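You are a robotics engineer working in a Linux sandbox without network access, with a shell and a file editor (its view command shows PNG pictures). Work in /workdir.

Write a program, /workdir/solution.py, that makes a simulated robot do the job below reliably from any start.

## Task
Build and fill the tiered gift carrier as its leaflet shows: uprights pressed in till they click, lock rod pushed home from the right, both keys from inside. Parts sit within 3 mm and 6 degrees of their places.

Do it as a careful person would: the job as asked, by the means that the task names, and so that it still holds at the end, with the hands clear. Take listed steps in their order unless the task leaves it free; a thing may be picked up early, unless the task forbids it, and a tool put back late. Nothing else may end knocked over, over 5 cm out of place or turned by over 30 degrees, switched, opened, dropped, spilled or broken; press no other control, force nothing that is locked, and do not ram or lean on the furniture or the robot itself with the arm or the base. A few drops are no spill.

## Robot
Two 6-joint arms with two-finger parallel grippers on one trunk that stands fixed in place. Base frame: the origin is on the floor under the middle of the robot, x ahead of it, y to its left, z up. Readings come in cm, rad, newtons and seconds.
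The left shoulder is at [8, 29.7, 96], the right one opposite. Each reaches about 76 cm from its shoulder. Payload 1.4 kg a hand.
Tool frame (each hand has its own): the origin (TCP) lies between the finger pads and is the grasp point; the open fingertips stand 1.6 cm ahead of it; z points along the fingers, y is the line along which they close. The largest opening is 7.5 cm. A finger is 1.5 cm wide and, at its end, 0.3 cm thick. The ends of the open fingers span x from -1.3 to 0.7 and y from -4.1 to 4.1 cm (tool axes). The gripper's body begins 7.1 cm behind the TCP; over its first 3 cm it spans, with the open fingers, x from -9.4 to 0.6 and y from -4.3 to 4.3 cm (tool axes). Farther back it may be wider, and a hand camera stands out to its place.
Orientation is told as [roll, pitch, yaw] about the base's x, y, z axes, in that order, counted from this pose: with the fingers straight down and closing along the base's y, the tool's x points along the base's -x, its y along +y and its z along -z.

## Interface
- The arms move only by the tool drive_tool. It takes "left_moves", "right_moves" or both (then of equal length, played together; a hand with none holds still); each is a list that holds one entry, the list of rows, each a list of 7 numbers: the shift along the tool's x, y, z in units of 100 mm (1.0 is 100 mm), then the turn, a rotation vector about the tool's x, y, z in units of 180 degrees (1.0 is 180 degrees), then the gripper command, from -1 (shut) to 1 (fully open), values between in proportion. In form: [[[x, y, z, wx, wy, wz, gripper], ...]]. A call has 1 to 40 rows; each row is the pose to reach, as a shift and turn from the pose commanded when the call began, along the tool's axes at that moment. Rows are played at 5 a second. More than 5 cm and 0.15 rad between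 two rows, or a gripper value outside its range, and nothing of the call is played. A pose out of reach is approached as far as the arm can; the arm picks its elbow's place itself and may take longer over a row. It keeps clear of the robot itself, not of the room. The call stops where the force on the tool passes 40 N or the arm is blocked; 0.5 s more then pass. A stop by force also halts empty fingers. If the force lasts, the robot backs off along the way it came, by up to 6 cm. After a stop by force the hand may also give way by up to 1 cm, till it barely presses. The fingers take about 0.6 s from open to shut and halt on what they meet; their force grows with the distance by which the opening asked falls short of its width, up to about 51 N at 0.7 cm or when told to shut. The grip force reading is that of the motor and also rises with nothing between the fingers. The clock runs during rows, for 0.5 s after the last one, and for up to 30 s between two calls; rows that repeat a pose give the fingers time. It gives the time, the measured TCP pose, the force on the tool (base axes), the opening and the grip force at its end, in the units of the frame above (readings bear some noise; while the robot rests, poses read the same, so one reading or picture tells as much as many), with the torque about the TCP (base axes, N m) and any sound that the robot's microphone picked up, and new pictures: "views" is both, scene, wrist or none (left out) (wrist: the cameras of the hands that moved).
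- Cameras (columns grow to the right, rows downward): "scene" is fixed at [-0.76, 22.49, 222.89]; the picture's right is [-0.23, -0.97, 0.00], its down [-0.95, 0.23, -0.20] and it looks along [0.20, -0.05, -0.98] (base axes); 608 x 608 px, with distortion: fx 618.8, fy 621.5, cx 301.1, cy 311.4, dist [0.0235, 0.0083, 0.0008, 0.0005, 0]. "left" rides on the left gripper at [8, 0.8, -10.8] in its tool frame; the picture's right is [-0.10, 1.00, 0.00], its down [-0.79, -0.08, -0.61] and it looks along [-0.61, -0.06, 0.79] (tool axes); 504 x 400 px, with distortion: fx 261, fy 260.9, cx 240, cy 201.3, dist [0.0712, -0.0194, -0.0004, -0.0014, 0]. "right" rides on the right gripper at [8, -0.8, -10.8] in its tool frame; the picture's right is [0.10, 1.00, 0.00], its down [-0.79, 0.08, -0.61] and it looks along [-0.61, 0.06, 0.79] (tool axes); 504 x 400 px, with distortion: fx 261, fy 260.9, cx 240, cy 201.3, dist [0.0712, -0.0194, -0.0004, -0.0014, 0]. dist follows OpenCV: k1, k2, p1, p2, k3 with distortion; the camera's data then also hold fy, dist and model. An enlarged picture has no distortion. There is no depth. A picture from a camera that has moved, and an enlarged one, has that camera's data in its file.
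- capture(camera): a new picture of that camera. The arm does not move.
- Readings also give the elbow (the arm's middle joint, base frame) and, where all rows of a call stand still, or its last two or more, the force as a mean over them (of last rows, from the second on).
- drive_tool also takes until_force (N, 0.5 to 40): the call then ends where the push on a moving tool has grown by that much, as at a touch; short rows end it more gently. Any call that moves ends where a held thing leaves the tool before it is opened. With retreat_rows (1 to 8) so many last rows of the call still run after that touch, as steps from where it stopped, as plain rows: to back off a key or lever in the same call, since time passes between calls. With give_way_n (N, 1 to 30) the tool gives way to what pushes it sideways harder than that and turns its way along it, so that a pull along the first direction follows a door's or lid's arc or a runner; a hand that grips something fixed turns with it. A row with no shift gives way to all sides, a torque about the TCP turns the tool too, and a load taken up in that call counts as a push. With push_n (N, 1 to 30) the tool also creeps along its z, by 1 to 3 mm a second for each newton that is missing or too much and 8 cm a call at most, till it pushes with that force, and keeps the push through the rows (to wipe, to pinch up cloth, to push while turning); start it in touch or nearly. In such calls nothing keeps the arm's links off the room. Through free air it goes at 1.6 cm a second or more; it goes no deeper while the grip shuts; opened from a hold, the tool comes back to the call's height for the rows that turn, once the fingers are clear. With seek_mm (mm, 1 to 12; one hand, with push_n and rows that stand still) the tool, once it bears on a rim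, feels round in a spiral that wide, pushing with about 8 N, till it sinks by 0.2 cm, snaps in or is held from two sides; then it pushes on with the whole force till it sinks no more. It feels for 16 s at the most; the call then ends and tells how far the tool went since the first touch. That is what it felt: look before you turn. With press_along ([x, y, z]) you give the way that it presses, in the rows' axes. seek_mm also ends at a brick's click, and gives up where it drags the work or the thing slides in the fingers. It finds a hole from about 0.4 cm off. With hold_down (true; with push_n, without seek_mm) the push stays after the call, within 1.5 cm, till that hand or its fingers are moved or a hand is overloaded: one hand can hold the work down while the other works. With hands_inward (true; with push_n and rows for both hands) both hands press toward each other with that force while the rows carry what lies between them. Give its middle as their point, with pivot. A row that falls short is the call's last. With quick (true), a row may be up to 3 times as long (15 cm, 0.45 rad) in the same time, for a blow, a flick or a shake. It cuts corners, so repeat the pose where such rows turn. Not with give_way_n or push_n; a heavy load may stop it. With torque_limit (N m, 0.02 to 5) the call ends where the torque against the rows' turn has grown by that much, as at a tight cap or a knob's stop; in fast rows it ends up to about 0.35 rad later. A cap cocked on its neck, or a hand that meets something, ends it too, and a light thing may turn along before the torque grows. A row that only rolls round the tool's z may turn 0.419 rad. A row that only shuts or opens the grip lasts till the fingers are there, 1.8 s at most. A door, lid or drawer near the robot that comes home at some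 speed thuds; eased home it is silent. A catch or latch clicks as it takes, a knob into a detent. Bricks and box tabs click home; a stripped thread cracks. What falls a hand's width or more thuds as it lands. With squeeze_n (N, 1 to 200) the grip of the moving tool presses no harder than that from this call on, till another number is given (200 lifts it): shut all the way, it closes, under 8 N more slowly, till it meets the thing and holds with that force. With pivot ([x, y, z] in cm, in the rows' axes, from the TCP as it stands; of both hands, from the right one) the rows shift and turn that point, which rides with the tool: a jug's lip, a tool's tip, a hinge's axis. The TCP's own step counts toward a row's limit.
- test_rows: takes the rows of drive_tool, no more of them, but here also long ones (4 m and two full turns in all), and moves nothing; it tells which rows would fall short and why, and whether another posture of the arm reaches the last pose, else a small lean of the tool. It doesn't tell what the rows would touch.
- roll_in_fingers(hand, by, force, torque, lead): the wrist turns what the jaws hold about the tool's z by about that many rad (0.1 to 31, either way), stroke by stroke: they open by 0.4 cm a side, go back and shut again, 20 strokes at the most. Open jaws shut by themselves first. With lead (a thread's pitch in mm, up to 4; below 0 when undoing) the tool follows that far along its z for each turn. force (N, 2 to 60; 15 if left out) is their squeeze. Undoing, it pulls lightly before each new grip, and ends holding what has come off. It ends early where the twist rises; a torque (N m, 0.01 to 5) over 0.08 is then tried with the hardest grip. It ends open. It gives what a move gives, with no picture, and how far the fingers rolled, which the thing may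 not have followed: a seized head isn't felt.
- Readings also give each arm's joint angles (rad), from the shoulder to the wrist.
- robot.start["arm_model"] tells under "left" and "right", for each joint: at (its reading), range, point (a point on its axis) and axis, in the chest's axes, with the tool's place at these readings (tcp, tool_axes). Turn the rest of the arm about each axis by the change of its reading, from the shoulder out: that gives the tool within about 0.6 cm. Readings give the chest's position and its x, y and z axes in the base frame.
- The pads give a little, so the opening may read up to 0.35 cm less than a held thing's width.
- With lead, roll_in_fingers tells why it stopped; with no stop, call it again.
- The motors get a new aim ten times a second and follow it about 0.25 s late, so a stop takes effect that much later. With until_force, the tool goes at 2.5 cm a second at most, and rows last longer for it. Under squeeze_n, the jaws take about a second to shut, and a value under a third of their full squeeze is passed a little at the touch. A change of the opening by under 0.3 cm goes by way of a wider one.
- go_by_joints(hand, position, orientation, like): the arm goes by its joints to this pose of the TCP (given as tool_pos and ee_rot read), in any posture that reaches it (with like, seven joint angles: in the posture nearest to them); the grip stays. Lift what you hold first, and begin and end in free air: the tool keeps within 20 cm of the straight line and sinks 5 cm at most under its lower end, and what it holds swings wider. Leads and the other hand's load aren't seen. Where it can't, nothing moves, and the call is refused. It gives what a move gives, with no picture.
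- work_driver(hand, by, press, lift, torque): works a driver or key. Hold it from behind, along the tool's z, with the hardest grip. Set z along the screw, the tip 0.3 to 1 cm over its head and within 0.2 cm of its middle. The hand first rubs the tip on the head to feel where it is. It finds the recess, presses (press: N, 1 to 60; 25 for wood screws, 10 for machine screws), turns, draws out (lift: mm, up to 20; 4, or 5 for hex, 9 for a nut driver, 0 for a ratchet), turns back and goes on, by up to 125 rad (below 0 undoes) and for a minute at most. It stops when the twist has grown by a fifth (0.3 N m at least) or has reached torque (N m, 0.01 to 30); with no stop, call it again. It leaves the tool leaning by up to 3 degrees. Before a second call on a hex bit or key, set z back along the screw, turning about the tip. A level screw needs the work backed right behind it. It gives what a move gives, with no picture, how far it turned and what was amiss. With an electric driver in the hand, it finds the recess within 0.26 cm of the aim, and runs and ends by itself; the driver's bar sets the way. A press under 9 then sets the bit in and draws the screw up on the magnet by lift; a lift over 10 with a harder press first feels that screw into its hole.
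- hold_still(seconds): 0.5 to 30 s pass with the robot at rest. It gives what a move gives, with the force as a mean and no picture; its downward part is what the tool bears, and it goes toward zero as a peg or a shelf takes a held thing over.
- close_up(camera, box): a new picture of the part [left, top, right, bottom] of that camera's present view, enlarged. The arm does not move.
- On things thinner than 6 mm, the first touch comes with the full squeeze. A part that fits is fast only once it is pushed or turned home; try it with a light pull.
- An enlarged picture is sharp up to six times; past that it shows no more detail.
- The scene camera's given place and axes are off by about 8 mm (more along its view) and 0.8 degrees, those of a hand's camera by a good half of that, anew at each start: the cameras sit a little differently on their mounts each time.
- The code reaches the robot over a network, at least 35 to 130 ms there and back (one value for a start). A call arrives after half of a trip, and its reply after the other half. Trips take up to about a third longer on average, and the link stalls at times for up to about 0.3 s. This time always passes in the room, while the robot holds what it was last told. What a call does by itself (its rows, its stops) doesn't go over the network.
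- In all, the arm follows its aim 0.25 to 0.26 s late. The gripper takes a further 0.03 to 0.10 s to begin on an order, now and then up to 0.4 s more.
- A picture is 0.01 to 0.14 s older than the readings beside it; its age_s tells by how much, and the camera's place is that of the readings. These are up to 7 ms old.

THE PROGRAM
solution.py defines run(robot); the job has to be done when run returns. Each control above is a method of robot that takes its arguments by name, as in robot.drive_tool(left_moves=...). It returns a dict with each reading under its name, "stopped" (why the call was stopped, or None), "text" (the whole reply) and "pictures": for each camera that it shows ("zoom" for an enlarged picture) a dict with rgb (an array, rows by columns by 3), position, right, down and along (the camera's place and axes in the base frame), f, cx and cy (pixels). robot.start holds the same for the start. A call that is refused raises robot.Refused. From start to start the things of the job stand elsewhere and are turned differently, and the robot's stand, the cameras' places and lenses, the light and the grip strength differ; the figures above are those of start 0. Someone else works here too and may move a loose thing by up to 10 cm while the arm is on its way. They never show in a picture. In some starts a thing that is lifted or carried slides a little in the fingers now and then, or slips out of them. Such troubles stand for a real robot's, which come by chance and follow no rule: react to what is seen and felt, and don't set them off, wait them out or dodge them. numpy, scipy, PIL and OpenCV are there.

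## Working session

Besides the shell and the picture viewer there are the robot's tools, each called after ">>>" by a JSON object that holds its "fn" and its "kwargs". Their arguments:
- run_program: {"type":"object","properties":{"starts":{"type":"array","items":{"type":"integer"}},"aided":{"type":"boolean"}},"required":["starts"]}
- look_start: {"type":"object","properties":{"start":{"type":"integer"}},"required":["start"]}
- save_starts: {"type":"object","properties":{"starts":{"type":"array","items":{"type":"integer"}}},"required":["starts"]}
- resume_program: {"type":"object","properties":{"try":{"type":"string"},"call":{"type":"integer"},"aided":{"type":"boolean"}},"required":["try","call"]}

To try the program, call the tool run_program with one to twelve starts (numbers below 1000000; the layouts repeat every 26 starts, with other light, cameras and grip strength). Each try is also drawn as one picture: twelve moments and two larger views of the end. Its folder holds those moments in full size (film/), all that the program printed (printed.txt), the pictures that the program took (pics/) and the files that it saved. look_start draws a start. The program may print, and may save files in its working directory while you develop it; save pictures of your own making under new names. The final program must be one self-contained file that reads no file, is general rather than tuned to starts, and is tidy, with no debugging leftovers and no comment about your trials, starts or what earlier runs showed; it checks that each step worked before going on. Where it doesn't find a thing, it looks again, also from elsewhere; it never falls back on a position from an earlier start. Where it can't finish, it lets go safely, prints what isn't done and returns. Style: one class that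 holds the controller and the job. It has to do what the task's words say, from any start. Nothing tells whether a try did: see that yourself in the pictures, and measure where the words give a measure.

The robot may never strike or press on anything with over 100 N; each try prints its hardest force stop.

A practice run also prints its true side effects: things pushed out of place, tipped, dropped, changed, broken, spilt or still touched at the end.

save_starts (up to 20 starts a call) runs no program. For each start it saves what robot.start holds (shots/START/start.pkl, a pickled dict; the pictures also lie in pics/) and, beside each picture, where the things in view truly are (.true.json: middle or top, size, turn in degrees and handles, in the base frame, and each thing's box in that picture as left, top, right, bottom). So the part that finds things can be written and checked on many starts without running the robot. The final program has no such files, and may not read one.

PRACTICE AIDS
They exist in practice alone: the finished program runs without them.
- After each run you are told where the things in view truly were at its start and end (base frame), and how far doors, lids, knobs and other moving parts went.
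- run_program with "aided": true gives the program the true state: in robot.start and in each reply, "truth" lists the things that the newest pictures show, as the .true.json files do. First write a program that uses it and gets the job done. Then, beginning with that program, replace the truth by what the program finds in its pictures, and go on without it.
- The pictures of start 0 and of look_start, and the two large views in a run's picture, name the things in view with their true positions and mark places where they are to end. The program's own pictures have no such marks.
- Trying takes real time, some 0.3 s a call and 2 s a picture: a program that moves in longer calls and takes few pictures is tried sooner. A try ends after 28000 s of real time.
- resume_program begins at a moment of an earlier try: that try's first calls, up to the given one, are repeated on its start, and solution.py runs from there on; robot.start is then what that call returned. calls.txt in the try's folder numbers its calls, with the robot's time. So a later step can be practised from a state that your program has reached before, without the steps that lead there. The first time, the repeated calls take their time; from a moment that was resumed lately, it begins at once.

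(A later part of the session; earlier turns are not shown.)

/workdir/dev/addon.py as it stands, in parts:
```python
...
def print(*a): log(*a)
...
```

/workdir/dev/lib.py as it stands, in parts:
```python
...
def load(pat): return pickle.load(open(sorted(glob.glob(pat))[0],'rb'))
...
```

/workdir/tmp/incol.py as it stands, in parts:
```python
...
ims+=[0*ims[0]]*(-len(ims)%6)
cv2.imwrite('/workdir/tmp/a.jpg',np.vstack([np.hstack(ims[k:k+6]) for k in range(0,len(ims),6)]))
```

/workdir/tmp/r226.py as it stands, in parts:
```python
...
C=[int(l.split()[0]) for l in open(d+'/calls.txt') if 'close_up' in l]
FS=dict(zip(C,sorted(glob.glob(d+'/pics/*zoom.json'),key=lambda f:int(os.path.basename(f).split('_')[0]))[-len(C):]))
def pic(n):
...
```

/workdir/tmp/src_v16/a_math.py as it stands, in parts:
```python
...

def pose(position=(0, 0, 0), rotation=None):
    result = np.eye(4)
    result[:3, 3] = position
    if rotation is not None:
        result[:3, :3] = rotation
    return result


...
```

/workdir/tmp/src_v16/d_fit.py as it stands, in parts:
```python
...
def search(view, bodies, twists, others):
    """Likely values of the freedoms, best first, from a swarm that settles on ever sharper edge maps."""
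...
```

```bash
cd /workdir && sed -n 178,262p runs/045_start226/log.txt | sed -e 's/base:[^ ]* //; s/upright:[^ ]* //g; s/\(round\|lid\|rod\|bar\|key\):[^ ]* \?//g; s/op [0-9./]* *//' | cut -c1-5,18-210 | sed 's/  */ /g'
```

```text
 631 >take finger
 631 >reach_for finger
 631 >park right
 631 >travel left [39.52 7.66 89.42] 
 632 mv l 1 cmd [0.00 0.00 0.00] got [-0.07 -0.02 0.00] lead [-0.09 0.02 0.01] F [ 0. -0.4 -0.3] 
 635 mv l 54 cmd [33.95 -44.39 -10.84] got [34.01 -44.57 -10.58] lead [-0.15 0.20 -0.24] F [-1. 0.3 -0.4] 
 637 see left f266 0.3s slotted:0.80/466(2.6) finger:0.79/85(2.6) finger:0.95/82(2.7) finger:0.98/90(2.8) 
 637 see scene f1495 0.2s slotted:0.91/251(0.0) finger:0.96/24(0.0) finger:1.00/60(0.0) finger:0.94/21(0.3) 
 638 see left f414 0.2s slotted:0.85/458(0.1) finger:0.91/120(0.1) finger:0.96/114(0.2) finger:0.96/129(0.4) 
 639 mv l 4 cmd [0.86 0.69 -2.90] got [0.88 0.87 -2.91] lead [-0.17 0.02 -0.23] F [-0.9 0.4 -0.7] 
 640 see left f369 0.6s slotted:0.86/430(0.6) finger:0.89/114(0.6) finger:0.94/118(0.6) finger:0.91/127(0.5) 
 641 mv l 2 cmd [0.43 -0.09 -1.42] got [0.45 -0.28 -1.43] lead [-0.19 0.21 -0.22] F [-1.1 -0.2 0.4] 
 642 mv l 1 cmd [0.12 0.23 -0.46] got [0.11 0.25 -0.40] lead [-0.19 0.19 -0.29] F [-0.1 -0.2 -1.2] 
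 642 <reach_for [[-0. 0.95 -0.31 0.59]
 [ 1. 0. ]
 [ 0.95 3. ]
 [ 0. 1. ]]
 643 mv l 1 cmd [0.00 0.00 0.00] got [0.12 0.16 -0.02] lead [-0.31 0.03 -0.27] F [-0.1 -0.3 0.3] squeeze_n 
 643 >insert finger middle tea finger
 643 >line_up left middle tea finger [0.00 0.00 8.00] 
 644 mv l 2 cmd [-1.30 -0.69 0.08] got [-1.10 -0.45 0.01] lead [-0.50 -0.21 -0.20] F [ 1.5 -1.4 1.4] 
 645 mv l 1 cmd [-0.22 -0.24 0.07] got [-0.20 -0.24 -0.01] lead [-0.53 -0.20 -0.12] F [-1.7 -0.1 2.4] 
 645 >watch left 
 646 see scene f2557 0.2s slotted:0.86/278(0.0) finger:0.70/44(0.0) finger:0.97/93(0.1) finger:0.65/44(0.1) 
 646 see scene f2557 0.5s slotted:0.86/278(0.0) finger:0.70/44(0.0) finger:0.97/93(0.1) finger:0.91/40(3.6) 
 646 RETHOUGHT arm
 647 see left f266 0.6s slotted:0.78/428(2.9) finger:0.88/82(2.8) finger:0.96/78(3.0) finger:0.39/83(2.8) 
 647 see left f266 0.5s slotted:0.74/426(2.9) finger:0.89/82(2.9) finger:0.96/79(2.9) finger:0.58/84(6.5) 
 647 RETHOUGHT finger
 648 mv l 1 cmd [0.40 -0.31 -0.10] got [0.06 -0.16 0.01] lead [-0.19 -0.36 -0.23] F [-2.1 1.9 0.5] 
 649 mv l 1 cmd [0.33 -0.14 -0.11] got [0.23 -0.20 -0.04] lead [-0.09 -0.30 -0.30] F [-1.3 0.4 0.7] 
 649 >watch left 
 650 see scene f2546 0.3s slotted:0.82/285(0.0) finger:0.73/50(0.0) finger:0.97/95(0.0) finger:0.64/42(0.7) 
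 650 see scene f2546 0.7s slotted:0.84/273(0.0) finger:0.73/50(0.0) finger:0.97/95(0.0) finger:0.82/46(6.8) 
 650 RETHOUGHT arm
 651 see left f266 1.5s slotted:0.56/446(4.9) finger:0.44/96(4.1) finger:0.31/76(5.7) finger:0.73/87(2.7) 
 651 see left f266 1.3s slotted:0.54/445(5.8) finger:0.26/96(5.2) finger:0.24/77(6.5) finger:0.77/102(1.6) 
 651 see left f266 1.2s slotted:0.89/434(6.6) finger:0.86/93(6.7) finger:0.96/81(6.7) finger:0.74/87(0.5) 
 651 RETHOUGHT arm
 651 off [-0.10 0.01 0.01][-0.02 0.29 0.40] held [0.96 0.11 2.76][-116.47 -117.95 18.45]
 651 >advance left [40.34 7.59 83.64] 
 652 mv l 1 cmd [0.00 0.09 -0.35] got [0.22 -0.11 -0.02] lead [-0.30 -0.10 -0.63] F [-0.3 -0.1 0.2] nose[0.22 0.25 1.30][0.69 -0.47 0.15]
 653 mv l 1 cmd [-0.22 0.20 -0.35] got [0.03 0.09 -0.13] lead [-0.55 0.01 -0.85] F [-0.2 0.7 4.7] nose[0.11 0.27 1.17][0.45 -0.23 0.07]
 654 mv l 1 cmd [-0.25 0.11 -0.34] got [-0.04 -0.09 0.00] lead [-0.77 0.21 -1.18] F [-0.2 0.5 4.3] nose[0.20 0.23 1.17][0.44 -0.21 -0.05]
 655 mv l 20 cmd [0.00 0.00 0.00] got [0.02 -0.01 0.02] lead [-0.79 0.22 -1.20] F [ 0. -0.4 5.6] nose[0.20 0.26 1.19][0.56 -0.10 -0.23]
 656 mv l 20 cmd [0.00 0.00 0.00] got [0.02 0.01 0.02] lead [-0.81 0.21 -1.22] F [-0.1 0.7 5.3] nose[0.19 0.27 1.20][0.41 0.08 -0.15]
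 657 mv l 1 cmd [-0.25 0.19 -0.04] got [0.01 0.08 -0.01] lead [-1.07 0.32 -1.25] F [1.2 0. 4.6] nose[0.12 0.27 1.20][0.45 -0.29 0.05]
 658 mv l 20 cmd [0.00 0.00 0.00] got [-0.08 0.00 -0.02] lead [-0.99 0.32 -1.23] F [0.2 0.2 4.4] nose[0.13 0.21 1.19][0.63 -0.54 -0.11]
 659 mv l 1 cmd [-0.18 0.13 0.01] got [0.00 0.00 0.00] lead [-1.17 0.45 -1.22] F [-0.4 0.5 3.3] nose[0.12 0.20 1.18][0.46 -0.28 -0.06]
 660 mv l 20 cmd [0.00 0.00 0.00] got [-0.10 0.15 0.00] lead [-1.07 0.30 -1.22] F [0.2 0.4 4.7] nose[-0.05 0.09 1.17][0.40 0.33 0.30]
 661 mv l 1 cmd [-0.08 -0.04 -0.02] got [-0.07 -0.08 0.01] lead [-1.08 0.34 -1.25] F [-0.2 0.1 3.4] nose[0.04 0.01 1.18][0.20 0.30 -0.05]
 662 mv l 20 cmd [0.00 0.00 0.00] got [-0.27 0.01 -0.03] lead [-0.81 0.33 -1.22] F [-0.7 0.4 4.6] nose[0.06 -0.28 1.15][-0.68 -0.27 -0.73]
 663 mv l 1 cmd [0.28 0.03 -0.03] got [0.06 0.00 -0.01] lead [-0.58 0.37 -1.24] F [-0.2 1.1 5.5] nose[0.05 -0.23 1.14][-0.52 -0.16 -0.22]
 664 mv l 1 cmd [0.00 -0.00 0.69] got [-0.03 0.00 0.03] lead [-0.55 0.36 -0.58] F [ 0.2 0.8 -0.4] nose[0.06 -0.27 1.17][-0.64 -0.14 -0.20]
 664 <advance False
 665 mv l 2 cmd [0.70 -0.71 0.42] got [0.08 -0.13 -0.02] lead [0.06 -0.22 -0.14] F [-1.5 0.6 0.5] 
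 665 >line_up left middle tea finger [0.00 0.00 8.00] 
 666 mv l 1 cmd [0.16 0.17 0.14] got [0.02 0.00 0.01] lead [0.21 -0.05 -0.01] F [-1.1 0.2 0.4] 
 667 mv l 1 cmd [0.14 0.17 0.14] got [0.07 0.09 0.04] lead [0.28 0.03 0.09] F [ 0.2 -0.2 1.7] 
 667 >watch left 
 668 see scene f2546 0.7s slotted:0.95/282(0.5) finger:0.93/50(0.2) finger:0.97/95(0.3) finger:0.88/41(2.0) 
 669 see left f266 0.6s slotted:0.81/426(1.7) finger:0.92/91(1.5) finger:0.95/76(1.8) finger:0.60/84(1.5) 
 669 see left f266 0.5s slotted:0.82/428(1.7) finger:0.91/91(1.5) finger:0.96/76(1.8) finger:0.72/96(1.8) 
 669 RETHOUGHT finger
 670 mv l 1 cmd [-0.13 0.11 -0.00] got [-0.12 0.00 0.16] lead [0.27 0.14 -0.07] F [0.1 0.1 1.1] 
 671 mv l 1 cmd [0.02 0.14 -0.17] got [-0.02 -0.03 0.00] lead [0.31 0.31 -0.24] F [-0.3 -0.2 2.8] 
 672 mv l 1 cmd [0.04 0.17 -0.17] got [0.09 0.13 0.03] lead [0.26 0.35 -0.44] F [0.7 0. 2.2] 
 672 >watch left 
 673 see scene f2546 0.3s slotted:0.96/273(0.0) finger:0.96/37(0.0) finger:0.97/91(0.0) finger:0.88/38(0.6) 
 674 see left f266 0.5s slotted:0.87/427(0.6) finger:0.97/87(0.5) finger:0.96/74(0.7) finger:0.65/79(0.5) 
 674 see left f266 0.5s slotted:0.87/430(0.6) finger:0.97/87(0.5) finger:0.96/74(0.7) finger:0.90/79(1.9) 
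 674 RETHOUGHT finger
 675 mv l 2 cmd [0.15 0.08 -0.22] got [0.50 0.16 -0.20] lead [-0.08 0.27 -0.46] F [-0.5 0.2 -0.8] 
 676 mv l 1 cmd [-0.27 -0.06 0.02] got [0.01 -0.06 0.07] lead [-0.36 0.27 -0.51] F [-1.5 0.6 0.5] 
 677 mv l 1 cmd [-0.26 0.01 -0.05] got [0.02 0.03 0.05] lead [-0.63 0.25 -0.62] F [-0.2 -1.8 2.5] 
 678 mv l 1 cmd [-0.27 -0.02 -0.10] got [-0.05 -0.01 -0.05] lead [-0.86 0.24 -0.67] F [ 0.4 -0.7 2.3] 
 679 mv l 3 cmd [1.13 0.12 1.13] got [0.30 0.42 0.38] lead [-0.03 -0.06 0.09] F [ 0.1 0.3 -1.1] 
 679 >watch left 
 680 see scene f2546 0.6s slotted:0.93/270(0.2) finger:0.97/57(0.0) finger:0.97/99(0.0) finger:0.90/37(2.0) 
 681 see left f266 0.6s slotted:0.88/434(0.2) finger:0.84/95(0.3) finger:0.93/97(0.2) finger:0.75/98(1.1) 
 681 see left f266 0.6s slotted:0.88/430(0.2) finger:0.83/96(0.3) finger:0.93/97(0.3) finger:0.78/99(1.6) 
 682 mv l 1 cmd [-0.70 -0.51 -0.32] got [-0.60 -0.32 -0.20] lead [-0.13 -0.25 -0.03] F [ 0.4 -0.1 0.1] 
 683 mv l 1 cmd [-0.10 -0.19 -0.12] got [0.06 -0.05 -0.01] lead [-0.29 -0.39 -0.14] F [ 1. -1.1 0.8] 
 684 mv l 1 cmd [-0.15 -0.13 -0.11] got [-0.13 -0.15 -0.05] lead [-0.31 -0.37 -0.20] F [0.1 0.6 0.5] 
 684 >watch left 
```

```bash
cd /workdir && (for d in runs/03[4-9]_* runs/04[0-3]_*; do [ -f $d/log.txt ] && grep -hE "^[a-z].*: " $d/log.txt || grep -hE "^[a-z].*: " $d/printed.txt; done) | sed -e 's/^\(left\|right\|middle\|back left\|back right\|front left\|front right\) //' | cut -c1-70 | sort | uniq -c | sort -rn; ls -d runs/03[4-9]_* runs/04[0-3]_* | wc -l; python3 - <<'E'
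import glob,re,collections
R=collections.defaultdict(collections.Counter)
for f in glob.glob('runs/03[5-9]*/log.txt')+glob.glob('runs/04[0-3]*/log.txt'):
    kind=None
    for l in open(f):
        m=re.search(r'>insert (\w+) (\w+)',l)
        if m: kind=m.group(1)+(' mid' if m.group(2)=='middle' else ''); n=0
        if '<advance False' in l and kind: n+=1
        if ('>let_go' in l or '>back_out' in l) and kind: R[kind][n]+=1; kind=None
for k,v in R.items(): print(k,sorted(v.items()))
E
```

```text
     16 tea finger: it is not found
     14 tea finger: it does not sit in its place
     12 upright: it is not found
      8 key: it has been moved
      8 handle bar: no hand can take it there
      5 upright: something has been moved
      5 tea finger: the arm does not reach
      5 tea finger: it has been moved
      4 upright: it has slipped from the jaws
      4 tin: something has been moved
      4 tea finger: something has been moved
      4 key: the arm does not reach
      3 tea finger: the way is not free
      3 lock rod: the jaws have not closed on it as they should
      2 upright: stopped in row 3 (right hand): the force on the tool passed i
      2 upright: stopped in row 13 (right hand): the held thing left the tool;
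      2 tea finger: stopped in row 11 (right hand): the held thing left the to
      2 round-welled tray: something has been moved
      2 right_grasp_force: 0.1
      1 upright: the way is not free
      1 upright: stopped in row 18 (left hand): the held thing left the tool; 
      1 upright: stopped in row 15 (right hand): the held thing left the tool;
      1 upright: stopped in row 12 (right hand): the held thing left the tool;
      1 trouble: stopped in row 15 (right hand): the held thing left the tool;
      1 tin: stopped in row 20 (left hand): the held thing left the tool; the 
      1 tin: stopped in row 17 (left hand): the held thing left the tool; the 
      1 tin: stopped in row 13 (left hand): the held thing left the tool; the 
      1 tin: stopped in row 10 (left hand): the held thing left the tool; the 
      1 tin: it has slipped from the jaws
      1 tin: it has been moved
      1 time: 237.3
      1 time: 236.3
      1 tea finger: stopped in row 4 (right hand): the held thing left the too
      1 tea finger: stopped in row 4 (left hand): the held thing left the tool
      1 tea finger: stopped in row 18 (right hand): the held thing left the to
      1 tea finger: stopped in row 1 (right hand): the held thing left the too
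      1 tea finger: it does not go in
      1 slotted tray: stopped in row 14 (right hand): the held thing left the 
      1 round-welled tray: the jaws have not closed on it as they should
      1 round-welled tray: stopped in row 11 (left hand): the held thing left 
      1 round-welled tray: it has slipped from the jaws
      1 right_tool_pos: [26.56, -10.5, 75.37]
      1 right_tool_pos: [26.55, -10.5, 75.38]
      1 right_opening: 4.56
      1 right_opening: 4.53
      1 right_joint angles: [0.494, 0.361, 0.0, 2.688, -0.384, 0.922, -0.852]
      1 right_joint angles: [0.494, 0.36, 0.0, 2.686, -0.38, 0.923, -0.848]
      1 right_ft_torque: [-0.17, -0.48, -0.34]
      1 right_ft_torque: [-0.14, -0.42, -0.28]
      1 right_elbow: [15.99, -24.6, 120.7]
      1 right_elbow: [15.89, -24.6, 120.7]
      1 right_ee_rot: [0.017, -0.782, 1.497]
      1 right_ee_rot: [0.012, -0.784, 1.503]
      1 right_contact_force: [-9.2, -15.7, 25.8]
      1 right_contact_force: [-8.2, -14.7, 23.0]
      1 lock rod: the way is not free
      1 lock rod: the carrier has moved
      1 lock rod: the arm is held back
      1 lock rod: the arm does not reach
      1 lock rod: stopped in row 9 (right hand): the held thing left the tool;
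      1 lock rod: stopped in row 11 (right hand): the held thing left the tool
      1 lock rod: something has been moved
      1 lid: stopped in row 8 (left hand): the held thing left the tool; the c
      1 lid: stopped in row 14 (left hand): the held thing left the tool; the 
      1 lid: it has slipped from the jaws
      1 key: stopped in row 16 (right hand): the held thing left the tool; the
      1 key: stopped in row 13 (right hand): the held thing left the tool; the
      1 key: stopped in row 12 (right hand): the held thing left the tool; the
      1 key: stopped in row 10 (right hand): the held thing left the tool; the
      1 key: it does not go in
      1 joints allow a turn about the tool's z of: [3.142, -1.222]
      1 joints allow a turn about the tool's z of: [3.142, -1.047]
      1 handle bar: stopped in row 13 (right hand): the held thing left the to
      1 handle bar: it has shifted in the jaws
      1 bringing the bar forward: something has been moved
55
upright [(0, 73), (1, 1)]
round [(0, 37)]
tin [(0, 148)]
slotted [(0, 37)]
finger [(0, 76), (1, 3), (3, 1)]
finger mid [(0, 42)]
lid [(0, 34)]
rod [(0, 35)]
bar [(0, 33)]
key [(0, 66), (2, 1), (4, 1)]
```

>>> {"fn": "run_program", "kwargs": {"starts": [232,233,234,235,236,237,238,239,240,241,242,243]}}

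```text
start 232: the program ran to its end; ended at 1272 s after 876 calls; force stops 0; side effects: none; picture: runs/046_start232/film.png
truly, at the start (base frame, cm): carrier base middle [46.6, 6.4, 75.2], turned -84.0 degrees; round-welled tray middle [43.5, 30.1, 76.2], turned -92.0 degrees; slotted tray middle [46.1, -15.9, 76.2], turned 7.0 degrees; little tea tin middle [61.0, 48.2, 75.3], turned 87.0 degrees; little tea tin middle [43.2, 46.4, 75.3], turned -156.0 degrees; little tea tin middle [34.0, 53.5, 75.3], turned -125.0 degrees; little tea tin middle [31.8, 39.9, 75.3], turned -42.0 degrees; wrapped tea finger middle [42.2, -32.6, 75.1], turned -56.0 degrees; wrapped tea finger middle [51.2, -38.4, 75.1], turned -1.0 degrees; wrapped tea finger middle [60.0, -36.0, 75.1], turned 24.0 degrees; carrier lid middle [60.2, 30.7, 75.7], turned -87.0 degrees; lock rod middle [62.0, -16.8, 74.5], turned -88.0 degrees; carrier handle bar middle [58.6, 9.1, 74.6], turned -89.0 degrees; brass handle key middle [31.8, -27.8, 74.8], turned 28.0 degrees; brass handle key middle [34.0, -32.9, 74.8], turned -81.0 degrees; carrier upright middle [31.2, 17.5, 74.6], turned -85.0 degrees
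truly, at the end (base frame, cm): carrier base middle [46.5, 6.4, 75.2], turned -84.0 degrees; round-welled tray middle [46.5, 6.4, 78.1], turned -84.0 degrees; slotted tray middle [46.6, 6.4, 82.0], turned 96.0 degrees; little tea tin middle [44.3, 2.6, 78.1], turned 69.0 degrees; little tea tin middle [43.5, 9.6, 78.1], turned 166.0 degrees; little tea tin middle [49.5, 3.1, 78.1], turned -145.0 degrees; little tea tin middle [48.6, 10.3, 78.1], turned 91.0 degrees; carrier lid middle [46.6, 6.4, 85.3], turned -84.0 degrees; lock rod middle [46.6, 5.8, 85.8], turned -83.0 degrees; carrier handle bar middle [46.5, 6.5, 91.2], turned -84.0 degrees; brass handle key middle [45.5, 14.9, 92.6], turned 95.0 degrees; brass handle key middle [47.4, -2.0, 92.6], turned -81.0 degrees; carrier upright middle [45.6, 15.1, 84.0], turned -85.0 degrees; carrier upright middle [47.4, -2.2, 84.0], turned 97.0 degrees
The carrier is built.

start 233: the program ran to its end; ended at 1378 s after 924 calls; force stops 0; side effects: none; picture: runs/046_start233/film.png
truly, at the start (base frame, cm): carrier base middle [44.9, 14.1, 75.2], turned -81.0 degrees; round-welled tray middle [42.6, 36.2, 76.2], turned -85.0 degrees; slotted tray middle [42.4, -13.8, 76.2], turned -88.0 degrees; little tea tin middle [43.4, 49.5, 75.3], turned -69.0 degrees; little tea tin middle [62.1, 58.4, 75.3], turned 151.0 degrees; little tea tin middle [40.3, 58.0, 75.3], turned 58.0 degrees; little tea tin middle [51.7, 50.2, 75.3], turned 50.0 degrees; wrapped tea finger middle [45.5, -32.0, 75.1], turned 78.0 degrees; wrapped tea finger middle [39.8, -25.4, 75.1], turned 92.0 degrees; wrapped tea finger middle [56.3, -32.0, 75.1], turned -67.0 degrees; carrier lid middle [58.7, 36.0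, 75.7], turned -86.0 degrees; lock rod middle [57.4, -13.0, 74.5], turned -89.0 degrees; carrier handle bar middle [59.2, 11.6, 74.6], turned -88.0 degrees; brass handle key middle [30.8, -12.9, 74.8], turned 49.0 degrees; brass handle key middle [31.2, -19.6, 74.8], turned 83.0 degrees; carrier upright middle [31.6, 26.1, 74.6], turned -89.0 degrees
truly, at the end (base frame, cm): carrier base middle [44.9, 14.3, 75.2], turned -82.0 degrees; round-welled tray middle [45.0, 14.4, 78.1], turned 98.0 degrees; slotted tray middle [45.0, 14.3, 82.0], turned -82.0 degrees; little tea tin middle [47.0, 18.4, 78.1], turned -132.0 degrees; little tea tin middle [42.0, 17.5, 78.1], turned 132.0 degrees; little tea tin middle [48.1, 11.2, 78.1], turned 9.0 degrees; little tea tin middle [42.9, 10.5, 78.1], turned 44.0 degrees; carrier lid middle [45.0, 14.3, 85.3], turned -82.0 degrees; lock rod middle [45.1, 13.7, 85.8], turned -82.0 degrees; carrier handle bar middle [44.9, 14.4, 91.2], turned -82.0 degrees; brass handle key middle [43.7, 22.8, 92.6], turned 96.0 degrees; brass handle key middle [46.2, 5.9, 92.6], turned -82.0 degrees; carrier upright middle [43.7, 22.9, 84.0], turned -81.0 degrees; carrier upright middle [46.1, 5.8, 84.0], turned 98.0 degrees
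The carrier is built.

start 234: the program ran to its end; ended at 1373 s after 869 calls; force stops 0; side effects: none; picture: runs/046_start234/film.png
truly, at the start (base frame, cm): carrier base middle [39.2, 11.8, 75.2], turned -101.0 degrees; round-welled tray middle [37.5, 35.0, 76.2], turned -90.0 degrees; slotted tray middle [41.1, -11.0, 76.2], turned -3.0 degrees; little tea tin middle [22.2, 47.7, 75.3], turned 165.0 degrees; little tea tin middle [41.8, 54.0, 75.3], turned 21.0 degrees; little tea tin middle [34.7, 52.7, 75.3], turned -17.0 degrees; little tea tin middle [58.8, 22.0, 75.3], turned 74.0 degrees; wrapped tea finger middle [34.6, -24.1, 75.1], turned -13.0 degrees; wrapped tea finger middle [40.9, -32.7, 75.1], turned -170.0 degrees; wrapped tea finger middle [47.2, -30.5, 75.1], turned -7.0 degrees; carrier lid middle [53.6, 39.7, 75.7], turned -76.0 degrees; lock rod middle [56.5, -14.4, 74.5], turned -99.0 degrees; carrier handle bar middle [52.6, 13.0, 74.6], turned -90.0 degrees; brass handle key middle [26.5, -15.0, 74.8], turned -113.0 degrees; brass handle key middle [40.4, -22.4, 74.8], turned 20.0 degrees; carrier upright middle [26.1, 26.1, 74.6], turned -86.0 degrees
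truly, at the end (base frame, cm): carrier base middle [38.9, 11.2, 75.2], turned -101.0 degrees; round-welled tray middle [38.8, 11.2, 78.1], turned 79.0 degrees; slotted tray middle [38.8, 11.2, 82.0], turned 79.0 degrees; little tea tin middle [42.0, 14.3, 78.1], turned 53.0 degrees; little tea tin middle [37.0, 15.2, 78.1], turned -20.0 degrees; little tea tin middle [40.7, 7.3, 78.1], turned -104.0 degrees; little tea tin middle [35.6, 8.3, 78.1], turned -159.0 degrees; carrier lid middle [38.8, 11.2, 85.3], turned -101.0 degrees; lock rod middle [38.8, 10.6, 85.8], turned -101.0 degrees; carrier handle bar middle [38.8, 11.2, 91.2], turned -101.0 degrees; brass handle key middle [37.2, 2.9, 92.6], turned -100.0 degrees; brass handle key middle [40.5, 19.6, 92.6], turned 76.0 degrees; carrier upright middle [37.2, 2.7, 84.0], turned 79.0 degrees; carrier upright middle [40.5, 19.8, 84.0], turned 80.0 degrees
The carrier is built.

start 235: the program ran to its end; ended at 1219 s after 819 calls; force stops 0; side effects: none; picture: runs/046_start235/film.png
truly, at the start (base frame, cm): carrier base middle [45.4, -11.0, 75.2], turned -87.0 degrees; round-welled tray middle [43.4, 13.0, 76.2], turned -87.0 degrees; slotted tray middle [45.7, -32.9, 76.2], turned 1.0 degrees; little tea tin middle [44.9, 29.5, 75.3], turned -175.0 degrees; little tea tin middle [39.8, 39.4, 75.3], turned -145.0 degrees; little tea tin middle [32.3, 14.2, 75.3], turned -136.0 degrees; little tea tin middle [65.3, 34.8, 75.3], turned -110.0 degrees; wrapped tea finger middle [44.3, -49.9, 75.1], turned -156.0 degrees; wrapped tea finger middle [45.4, -60.3, 75.1], turned -60.0 degrees; wrapped tea finger middle [51.8, -48.3, 75.1], turned -8.0 degrees; carrier lid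 middle [59.1, 15.5, 75.7], turned -82.0 degrees; lock rod middle [59.7, -37.0, 74.5], turned -86.0 degrees; carrier handle bar middle [59.5, -8.3, 74.6], turned -89.0 degrees; brass handle key middle [36.8, -43.0, 74.8], turned -28.0 degrees; brass handle key middle [29.1, -47.7, 74.8], turned -33.0 degrees; carrier upright middle [31.6, -1.3, 74.6], turned -83.0 degrees
truly, at the end (base frame, cm): carrier base middle [45.4, -11.0, 75.2], turned -86.0 degrees; round-welled tray middle [45.5, -11.0, 78.1], turned -86.0 degrees; slotted tray middle [45.5, -10.9, 82.0], turned 94.0 degrees; little tea tin middle [47.8, -7.3, 78.1], turned 148.0 degrees; little tea tin middle [42.7, -7.6, 78.1], turned 152.0 degrees; little tea tin middle [48.3, -14.3, 78.1], turned 87.0 degrees; carrier lid middle [45.5, -11.0, 85.3], turned -86.0 degrees; lock rod middle [45.6, -11.6, 85.8], turned -86.0 degrees; carrier handle bar middle [45.4, -11.1, 91.2], turned -86.0 degrees; brass handle key middle [44.9, -2.5, 92.6], turned 94.0 degrees; brass handle key middle [46.0, -19.5, 92.6], turned -86.0 degrees; carrier upright middle [44.8, -2.3, 84.0], turned 94.0 degrees; carrier upright middle [45.9, -19.7, 84.0], turned 93.0 degrees; long top board middle [35.0, 71.0, 74.6], turned -90.0 degrees
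left key: something has been moved
The carrier is built.

start 236: the program ran to its end; ended at 1398 s after 902 calls; force stops 0; side effects: none; picture: runs/046_start236/film.png
truly, at the start (base frame, cm): carrier base middle [38.6, 13.7, 75.2], turned -96.0 degrees; round-welled tray middle [38.0, 35.5, 76.2], turned -90.0 degrees; slotted tray middle [38.6, -10.0, 76.2], turned -93.0 degrees; little tea tin middle [26.3, 60.0, 75.3], turned -155.0 degrees; little tea tin middle [38.7, 49.6, 75.3], turned 65.0 degrees; little tea tin middle [50.7, 54.1, 75.3], turned 5.0 degrees; little tea tin middle [34.2, 60.5, 75.3], turned 57.0 degrees; wrapped tea finger middle [28.7, -34.2, 75.1], turned 101.0 degrees; wrapped tea finger middle [48.5, -5.1, 75.1], turned 6.0 degrees; wrapped tea finger middle [40.6, -26.5, 75.1], turned -108.0 degrees; carrier lid middle [52.6, 38.2, 75.7], turned -93.0 degrees; lock rod middle [55.4, -8.8, 74.5], turned -89.0 degrees; carrier handle bar middle [52.1, 15.4, 74.6], turned -104.0 degrees; brass handle key middle [27.2, -14.0, 74.8], turned 1.0 degrees; brass handle key middle [25.5, -21.8, 74.8], turned -24.0 degrees; carrier upright middle [26.2, 29.1, 74.6], turned -98.0 degrees
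truly, at the end (base frame, cm): carrier base middle [38.6, 13.8, 75.2], turned -96.0 degrees; round-welled tray middle [38.6, 13.9, 78.1], turned 84.0 degrees; slotted tray middle [38.6, 13.9, 82.0], turned -97.0 degrees; little tea tin middle [41.5, 17.0, 78.1], turned 118.0 degrees; little tea tin middle [40.8, 10.1, 78.1], turned -16.0 degrees; little tea tin middle [36.4, 17.7, 78.1], turned -25.0 degrees; little tea tin middle [35.6, 10.6, 78.1], turned 21.0 degrees; wrapped tea finger middle [38.6, 13.9, 81.8], turned 84.0 degrees; carrier lid middle [38.6, 13.9, 85.3], turned -96.0 degrees; lock rod middle [38.6, 13.2, 85.8], turned -97.0 degrees; carrier handle bar middle [38.7, 13.8, 91.2], turned 84.0 degrees; brass handle key middle [39.6, 22.3, 92.6], turned 82.0 degrees; brass handle key middle [37.7, 5.4, 92.6], turned -96.0 degrees; carrier upright middle [39.6, 22.4, 84.0], turned -96.0 degrees; carrier upright middle [37.7, 5.2, 84.0], turned 83.0 degrees
The carrier is built.

start 237: the program ran to its end; ended at 1223 s after 841 calls; force stops 0; side effects: none; picture: runs/046_start237/film.png
truly, at the start (base frame, cm): carrier base middle [46.3, 6.8, 75.2], turned -94.0 degrees; round-welled tray middle [42.4, 30.2, 76.2], turned -92.0 degrees; slotted tray middle [46.7, -14.9, 76.2], turned -85.0 degrees; little tea tin middle [38.1, 49.8, 75.3], turned 68.0 degrees; little tea tin middle [48.9, 45.4, 75.3], turned -30.0 degrees; little tea tin middle [36.5, 56.5, 75.3], turned -175.0 degrees; little tea tin middle [59.1, 49.8, 75.3], turned 64.0 degrees; wrapped tea finger middle [39.2, -39.9, 75.1], turned -117.0 degrees; wrapped tea finger middle [42.9, -30.0, 75.1], turned 16.0 degrees; wrapped tea finger middle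 [52.5, -29.6, 75.1], turned -120.0 degrees; carrier lid middle [57.8, 28.9, 75.7], turned -97.0 degrees; lock rod middle [62.5, -16.5, 74.5], turned -93.0 degrees; carrier handle bar middle [58.5, 7.9, 74.6], turned -92.0 degrees; brass handle key middle [36.7, -19.6, 74.8], turned 174.0 degrees; brass handle key middle [30.0, -17.0, 74.8], turned 64.0 degrees; carrier upright middle [31.0, 17.3, 74.6], turned -88.0 degrees
truly, at the end (base frame, cm): carrier base middle [46.3, 6.8, 75.2], turned -94.0 degrees; round-welled tray middle [46.4, 6.8, 78.1], turned -94.0 degrees; slotted tray middle [46.4, 6.8, 82.0], turned -94.0 degrees; little tea tin middle [49.1, 10.2, 78.1], turned -17.0 degrees; little tea tin middle [44.1, 10.5, 78.1], turned -61.0 degrees; little tea tin middle [48.6, 3.0, 78.1], turned 130.0 degrees; little tea tin middle [43.5, 3.4, 78.1], turned 35.0 degrees; carrier lid middle [46.5, 6.7, 85.3], turned -94.0 degrees; lock rod middle [46.3, 6.1, 85.8], turned -94.0 degrees; carrier handle bar middle [46.3, 6.8, 91.2], turned -94.0 degrees; brass handle key middle [45.8, -1.8, 92.6], turned -93.0 degrees; brass handle key middle [46.9, 15.3, 92.6], turned 83.0 degrees; carrier upright middle [46.9, 15.4, 84.0], turned -94.0 degrees; carrier upright middle [45.8, -1.9, 84.0], turned 86.0 degrees
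middle tea finger: stopped in row 4 (right hand): the held thing left the tool; the commanded pose is now the measured one
lid: stopped in row 13 (left hand): the held thing left the tool; the commanded pose is now the measured one
The carrier is built.

start 238: the program ran to its end; ended at 1709 s after 988 calls; force stops 0; side effects: none; picture: runs/046_start238/film.png
truly, at the start (base frame, cm): carrier base middle [39.0, -1.0, 75.2], turned -96.0 degrees; round-welled tray middle [38.1, 22.0, 76.2], turned -85.0 degrees; slotted tray middle [37.9, -27.7, 76.2], turned -83.0 degrees; little tea tin middle [26.5, 36.2, 75.3], turned -44.0 degrees; little tea tin middle [28.7, 47.6, 75.3], turned 47.0 degrees; little tea tin middle [50.3, 33.1, 75.3], turned -32.0 degrees; little tea tin middle [43.0, 36.5, 75.3], turned 28.0 degrees; wrapped tea finger middle [48.9, -39.1, 75.1], turned 3.0 degrees; wrapped tea finger middle [35.4, -52.1, 75.1], turned -126.0 degrees; wrapped tea finger middle [53.5, -49.8, 75.1], turned 154.0 degrees; carrier lid middle [53.0, 20.5, 75.7], turned -90.0 degrees; lock rod middle [56.0, -27.8, 74.5], turned -84.0 degrees; carrier handle bar middle [53.2, -2.4, 74.6], turned -85.0 degrees; brass handle key middle [24.8, -24.2, 74.8], turned 4.0 degrees; brass handle key middle [35.6, -41.1, 74.8], turned -133.0 degrees; carrier upright middle [26.3, 11.2, 74.6], turned -102.0 degrees
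truly, at the end (base frame, cm): carrier base middle [38.9, -1.4, 75.2], turned -95.0 degrees; round-welled tray middle [38.8, -1.4, 78.1], turned -95.0 degrees; slotted tray middle [38.8, -1.5, 82.0], turned 85.0 degrees; little tea tin middle [36.5, 2.3, 78.1], turned -33.0 degrees; little tea tin middle [35.9, -4.7, 78.1], turned 30.0 degrees; carrier lid middle [38.8, -1.5, 85.3], turned -95.0 degrees; lock rod middle [38.8, -2.1, 85.8], turned -94.0 degrees; carrier handle bar middle [38.9, -1.5, 91.2], turned -95.0 degrees; brass handle key middle [38.2, -10.0, 92.6], turned -94.0 degrees; brass handle key middle [39.6, 7.0, 92.6], turned 83.0 degrees; carrier upright middle [38.1, -10.1, 84.0], turned 85.0 degrees; carrier upright middle [39.6, 7.2, 84.0], turned 85.0 degrees
right upright: something has been moved
right upright: something has been moved
The carrier is built.

start 239: the program ran to its end; ended at 1613 s after 991 calls; force stops 0; side effects: none; picture: runs/046_start239/film.png
truly, at the start (base frame, cm): carrier base middle [40.0, 3.9, 75.2], turned -79.0 degrees; round-welled tray middle [38.0, 25.5, 76.2], turned -90.0 degrees; slotted tray middle [41.5, -21.3, 76.2], turned 85.0 degrees; little tea tin middle [38.8, 47.3, 75.3], turned -37.0 degrees; little tea tin middle [30.3, 45.7, 75.3], turned -9.0 degrees; little tea tin middle [35.0, 38.4, 75.3], turned -71.0 degrees; little tea tin middle [46.3, 50.9, 75.3], turned -24.0 degrees; wrapped tea finger middle [34.8, -44.0, 75.1], turned -73.0 degrees; wrapped tea finger middle [46.5, -36.8, 75.1], turned -40.0 degrees; wrapped tea finger middle [28.2, -37.1, 75.1], turned 90.0 degrees; carrier lid middle [54.9, 26.5, 75.7], turned -93.0 degrees; lock rod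 middle [55.8, -22.1, 74.5], turned -79.0 degrees; carrier handle bar middle [55.2, 4.7, 74.6], turned -87.0 degrees; brass handle key middle [38.6, -33.9, 74.8], turned -173.0 degrees; brass handle key middle [24.9, -46.1, 74.8], turned -153.0 degrees; carrier upright middle [24.8, 14.8, 74.6], turned -89.0 degrees
truly, at the end (base frame, cm): carrier base middle [40.0, 3.8, 75.2], turned -79.0 degrees; round-welled tray middle [40.0, 3.8, 78.1], turned -79.0 degrees; slotted tray middle [39.9, 3.7, 82.0], turned 101.0 degrees; little tea tin middle [41.8, 7.9, 78.1], turned -100.0 degrees; little tea tin middle [36.8, 6.8, 78.1], turned 35.0 degrees; little tea tin middle [43.2, 0.8, 78.1], turned -24.0 degrees; little tea tin middle [38.0, -0.1, 78.1], turned -32.0 degrees; carrier lid middle [40.0, 3.8, 85.3], turned -79.0 degrees; lock rod middle [40.1, 3.2, 85.8], turned -79.0 degrees; carrier handle bar middle [40.0, 3.9, 91.2], turned -79.0 degrees; brass handle key middle [41.6, -4.5, 92.6], turned -79.0 degrees; brass handle key middle [38.5, 12.2, 92.6], turned 102.0 degrees; carrier upright middle [38.4, 12.4, 84.0], turned -79.0 degrees; carrier upright middle [41.6, -4.7, 84.0], turned 101.0 degrees
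right tea finger: it has slipped from the jaws
lock rod: stopped in row 13 (right hand): the held thing left the tool; the commanded pose is now the measured one
The carrier is built.

start 240: the program ran to its end; ended at 2298 s after 1383 calls; force stops 0; side effects: none; picture: runs/046_start240/film.png
truly, at the start (base frame, cm): carrier base middle [48.2, -5.3, 75.2], turned -86.0 degrees; round-welled tray middle [48.6, 16.0, 76.2], turned -92.0 degrees; slotted tray middle [49.9, -28.7, 76.2], turned -99.0 degrees; little tea tin middle [59.5, 36.1, 75.3], turned -53.0 degrees; little tea tin middle [68.2, 41.2, 75.3], turned -5.0 degrees; little tea tin middle [42.8, 31.0, 75.3], turned 171.0 degrees; little tea tin middle [36.9, 21.4, 75.3], turned -34.0 degrees; wrapped tea finger middle [51.0, -44.7, 75.1], turned -4.0 degrees; wrapped tea finger middle [43.1, -56.0, 75.1], turned -57.0 degrees; wrapped tea finger middle [60.1, -49.1, 75.1], turned 49.0 degrees; carrier lid middle [63.7, 19.8, 75.7], turned -86.0 degrees; lock rod middle [62.1, -32.0, 74.5], turned -92.0 degrees; carrier handle bar middle [64.0, -1.4, 74.6], turned -83.0 degrees; brass handle key middle [35.8, -35.4, 74.8], turned 138.0 degrees; brass handle key middle [44.6, -44.2, 74.8], turned -66.0 degrees; carrier upright middle [35.8, 5.8, 74.6], turned -94.0 degrees
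truly, at the end (base frame, cm): carrier base middle [49.1, -2.2, 75.2], turned -78.0 degrees; round-welled tray middle [49.1, -2.2, 78.1], turned -77.0 degrees; slotted tray middle [49.1, -2.1, 82.0], turned -78.0 degrees; little tea tin middle [47.3, -6.2, 78.1], turned -53.0 degrees; little tea tin middle [52.4, -5.0, 78.1], turned 121.0 degrees; little tea tin middle [50.9, 1.9, 78.1], turned -75.0 degrees; carrier lid middle [49.1, -2.1, 85.3], turned -78.0 degrees; lock rod middle [49.3, -2.8, 85.8], turned -77.0 degrees; carrier handle bar middle [49.2, -2.2, 91.2], turned -77.0 degrees; brass handle key middle [51.0, -10.5, 92.6], turned -75.0 degrees; brass handle key middle [47.3, 6.2, 92.6], turned 101.0 degrees; carrier upright middle [47.3, 6.3, 84.0], turned -78.0 degrees; carrier upright middle [51.0, -10.6, 84.0], turned 102.0 degrees
left upright: stopped in row 7 (right hand): the held thing left the tool; the commanded pose is now the measured one
lock rod: it does not go in
right key: it has been moved
The carrier is built.

start 241: the program ran to its end; ended at 1403 s after 891 calls; force stops 0; side effects: none; picture: runs/046_start241/film.png
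truly, at the start (base frame, cm): carrier base middle [46.5, -1.1, 75.2], turned -92.0 degrees; round-welled tray middle [42.9, 25.3, 76.2], turned -87.0 degrees; slotted tray middle [43.0, -24.5, 76.2], turned -90.0 degrees; little tea tin middle [31.7, 42.3, 75.3], turned 169.0 degrees; little tea tin middle [29.8, 25.0, 75.3], turned -65.0 degrees; little tea tin middle [57.7, 35.6, 75.3], turned 63.0 degrees; little tea tin middle [39.3, 42.1, 75.3], turned 66.0 degrees; wrapped tea finger middle [45.9, -45.3, 75.1], turned -177.0 degrees; wrapped tea finger middle [59.3, -44.8, 75.1], turned -49.0 degrees; wrapped tea finger middle [53.0, -33.0, 75.1], turned -12.0 degrees; carrier lid middle [59.3, 22.1, 75.7], turned -85.0 degrees; lock rod middle [59.4, -22.8, 74.5], turned -100.0 degrees; carrier handle bar middle [59.7, 1.2, 74.6], turned -86.0 degrees; brass handle key middle [33.7, -33.9, 74.8], turned -97.0 degrees; brass handle key middle [35.1, -38.9, 74.8], turned 116.0 degrees; carrier upright middle [32.0, 10.3, 74.6], turned -99.0 degrees
truly, at the end (base frame, cm): carrier base middle [46.6, -1.4, 75.2], turned -92.0 degrees; round-welled tray middle [46.7, -1.4, 78.1], turned -92.0 degrees; slotted tray middle [46.7, -1.4, 82.0], turned -92.0 degrees; little tea tin middle [49.5, 2.1, 78.1], turned -80.0 degrees; little tea tin middle [49.2, -5.1, 78.1], turned -142.0 degrees; little tea tin middle [44.2, 2.2, 78.1], turned 43.0 degrees; little tea tin middle [43.9, -4.8, 78.1], turned -3.0 degrees; carrier lid middle [46.8, -1.4, 85.3], turned -92.0 degrees; lock rod middle [46.6, -2.0, 85.8], turned -92.0 degrees; carrier handle bar middle [46.7, -1.4, 91.2], turned -93.0 degrees; brass handle key middle [47.1, 7.1, 92.6], turned 87.0 degrees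; brass handle key middle [46.3, -9.9, 92.6], turned -93.0 degrees; carrier upright middle [47.0, 7.3, 84.0], turned -92.0 degrees; carrier upright middle [46.3, -10.0, 84.0], turned 88.0 degrees
right upright: something has been moved
right tea finger: something has been moved
The carrier is built.

start 242: the program ran to its end; ended at 1429 s after 929 calls; force stops 0; side effects: none; picture: runs/046_start242/film.png
truly, at the start (base frame, cm): carrier base middle [44.7, 4.9, 75.2], turned -92.0 degrees; round-welled tray middle [42.2, 26.9, 76.2], turned -90.0 degrees; slotted tray middle [47.1, -23.6, 76.2], turned 180.0 degrees; little tea tin middle [34.4, 48.6, 75.3], turned 111.0 degrees; little tea tin middle [45.3, 41.7, 75.3], turned -113.0 degrees; little tea tin middle [48.5, 53.6, 75.3], turned -171.0 degrees; little tea tin middle [59.5, 43.9, 75.3], turned -66.0 degrees; wrapped tea finger middle [45.5, -12.5, 75.1], turned -67.0 degrees; wrapped tea finger middle [47.9, -43.2, 75.1], turned -175.0 degrees; wrapped tea finger middle [36.1, -45.0, 75.1], turned -92.0 degrees; carrier lid middle [58.0, 25.5, 75.7], turned -90.0 degrees; lock rod middle [61.5, -23.0, 74.5], turned -86.0 degrees; carrier handle bar middle [60.3, 3.8, 74.6], turned -87.0 degrees; brass handle key middle [47.5, -34.6, 74.8], turned -114.0 degrees; brass handle key middle [32.1, -32.4, 74.8], turned 161.0 degrees; carrier upright middle [31.1, 13.8, 74.6], turned -92.0 degrees
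truly, at the end (base frame, cm): carrier base middle [44.7, 5.1, 75.2], turned -92.0 degrees; round-welled tray middle [44.7, 5.1, 78.1], turned -92.0 degrees; slotted tray middle [44.6, 5.0, 82.0], turned -92.0 degrees; little tea tin middle [47.4, 8.6, 78.1], turned -147.0 degrees; little tea tin middle [47.0, 1.4, 78.1], turned -145.0 degrees; little tea tin middle [42.3, 8.7, 78.1], turned 163.0 degrees; little tea tin middle [42.0, 1.5, 78.1], turned -81.0 degrees; wrapped tea finger middle [44.4, 0.4, 81.8], turned -93.0 degrees; carrier lid middle [44.7, 5.1, 85.3], turned -92.0 degrees; lock rod middle [44.6, 4.4, 85.8], turned -93.0 degrees; carrier handle bar middle [44.7, 5.1, 91.2], turned -92.0 degrees; brass handle key middle [44.3, -3.5, 92.6], turned -92.0 degrees; brass handle key middle [45.1, 13.6, 92.6], turned 87.0 degrees; carrier upright middle [45.1, 13.7, 84.0], turned -93.0 degrees; carrier upright middle [44.3, -3.6, 84.0], turned 88.0 degrees
left tea finger: something has been moved
left tea finger: it does not sit in its place
The carrier is built.

start 243: the program ran to its end; ended at 1354 s after 865 calls; force stops 0; side effects: none; picture: runs/046_start243/film.png
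truly, at the start (base frame, cm): carrier base middle [43.1, -3.6, 75.2], turned -91.0 degrees; round-welled tray middle [43.0, 20.5, 76.2], turned -90.0 degrees; slotted tray middle [48.5, -27.0, 76.2], turned -91.0 degrees; little tea tin middle [31.5, 27.6, 75.3], turned 70.0 degrees; little tea tin middle [33.1, 38.6, 75.3], turned -110.0 degrees; little tea tin middle [40.0, 36.8, 75.3], turned -19.0 degrees; little tea tin middle [61.5, 40.9, 75.3], turned 111.0 degrees; wrapped tea finger middle [53.6, -47.6, 75.1], turned 0.0 degrees; wrapped tea finger middle [43.5, -40.5, 75.1], turned 108.0 degrees; wrapped tea finger middle [35.0, -47.7, 75.1], turned 109.0 degrees; carrier lid middle [57.9, 22.5, 75.7], turned -91.0 degrees; lock rod middle [62.6, -24.8, 74.5], turned -93.0 degrees; carrier handle bar middle [56.7, -1.3, 74.6], turned -78.0 degrees; brass handle key middle [36.9, -25.2, 74.8], turned 42.0 degrees; brass handle key middle [35.5, -34.6, 74.8], turned 7.0 degrees; carrier upright middle [31.3, 13.0, 74.6], turned -85.0 degrees
truly, at the end (base frame, cm): carrier base middle [43.1, -3.6, 75.2], turned -91.0 degrees; round-welled tray middle [43.2, -3.7, 78.1], turned -91.0 degrees; slotted tray middle [43.2, -3.7, 82.0], turned -91.0 degrees; little tea tin middle [45.8, 0.0, 78.1], turned -57.0 degrees; little tea tin middle [40.7, -0.1, 78.1], turned 148.0 degrees; little tea tin middle [45.8, -7.3, 78.1], turned -103.0 degrees; carrier lid middle [43.2, -3.7, 85.3], turned -91.0 degrees; lock rod middle [43.0, -4.3, 85.8], turned -91.0 degrees; carrier handle bar middle [43.1, -3.6, 91.2], turned -91.0 degrees; brass handle key middle [43.3, 4.9, 92.6], turned 88.0 degrees; brass handle key middle [43.0, -12.2, 92.6], turned -91.0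 degrees; carrier upright middle [43.0, -12.3, 84.0], turned 89.0 degrees; carrier upright middle [43.3, 5.1, 84.0], turned 90.0 degrees
left tea finger: stopped in row 20 (right hand): the held thing left the tool; the commanded pose is now the measured one
handle bar: the way is not free
handle bar: stopped in row 4 (right hand): the held thing left the tool; the commanded pose is now the measured one
The carrier is built.
```

```bash
cd /workdir && ls runs/046_start240 | head -20 && cat > tmp/fing.py <<'E'
# fing.py run-prefix start:x,y ... : the last close view of the three fingers in each try
import sys,glob,os,json,cv2,numpy as np
ims=[]
for a in sys.argv[2:]:
    n,xy=a.split(':'); x,y=map(float,xy.split(',')); d='/workdir/runs/%s_start%s'%(sys.argv[1],n); best=None
    for f in sorted(glob.glob(d+'/pics/*zoom.json'),key=lambda f:int(os.path.basename(f).split('_')[0])):
        p=json.load(open(f)); v=np.array([x,y,82.9])-p['position']
        if np.linalg.norm(v)>27 or np.linalg.norm(v)<15: continue
        z=v@p['along']; u=np.array([v@p['right'],v@p['down']])*p['f']/z+(p['cx'],p['cy'])
        im=cv2.imread(f[:-4]+'png'); H,W=im.shape[:2]
        if z<5 or abs(u[0]-W/2)>0.15*W or abs(u[1]-H/2)>0.2*H: continue
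        r=int(p['f']*1.0/z); b,g,rr=np.median(im[int(u[1])-r:int(u[1])+r,int(u[0])-r:int(u[0])+r].reshape(-1,3),0)
        w=(im.min(2)>0.8*im.max(2))&(im.max(2)>150)
        if rr>1.25*g and g>1.5*b and rr>110 and w[H//4:3*H//4,W//4:3*W//4].mean()>0.1: best=im,os.path.basename(f)
    im=cv2.resize(best[0],(390,310),interpolation=cv2.INTER_AREA) if best else np.zeros((310,390,3),np.uint8)
    cv2.putText(im,n+' '+(best[1][:4] if best else ''),(4,18),0,0.6,(0,255,255),2); ims.append(im)
while len(ims)%4: ims.append(ims[0]*0)
cv2.imwrite('/workdir/tmp/a.jpg',np.vstack([np.hstack(ims[k:k+4]) for k in range(0,len(ims),4)]))
E
python3 tmp/fing.py 046 232:46.5,6.4 233:44.9,14.3 234:38.9,11.2 235:45.4,-11 236:38.6,13.8 237:46.3,6.8 238:38.9,-1.4 239:40,3.8 240:48.2,-5.3 241:46.6,-1.4 242:44.7,5.1 243:43.1,-3.6
```

```text
calls.txt
film
film.png
pics
printed.txt
solution.py
```

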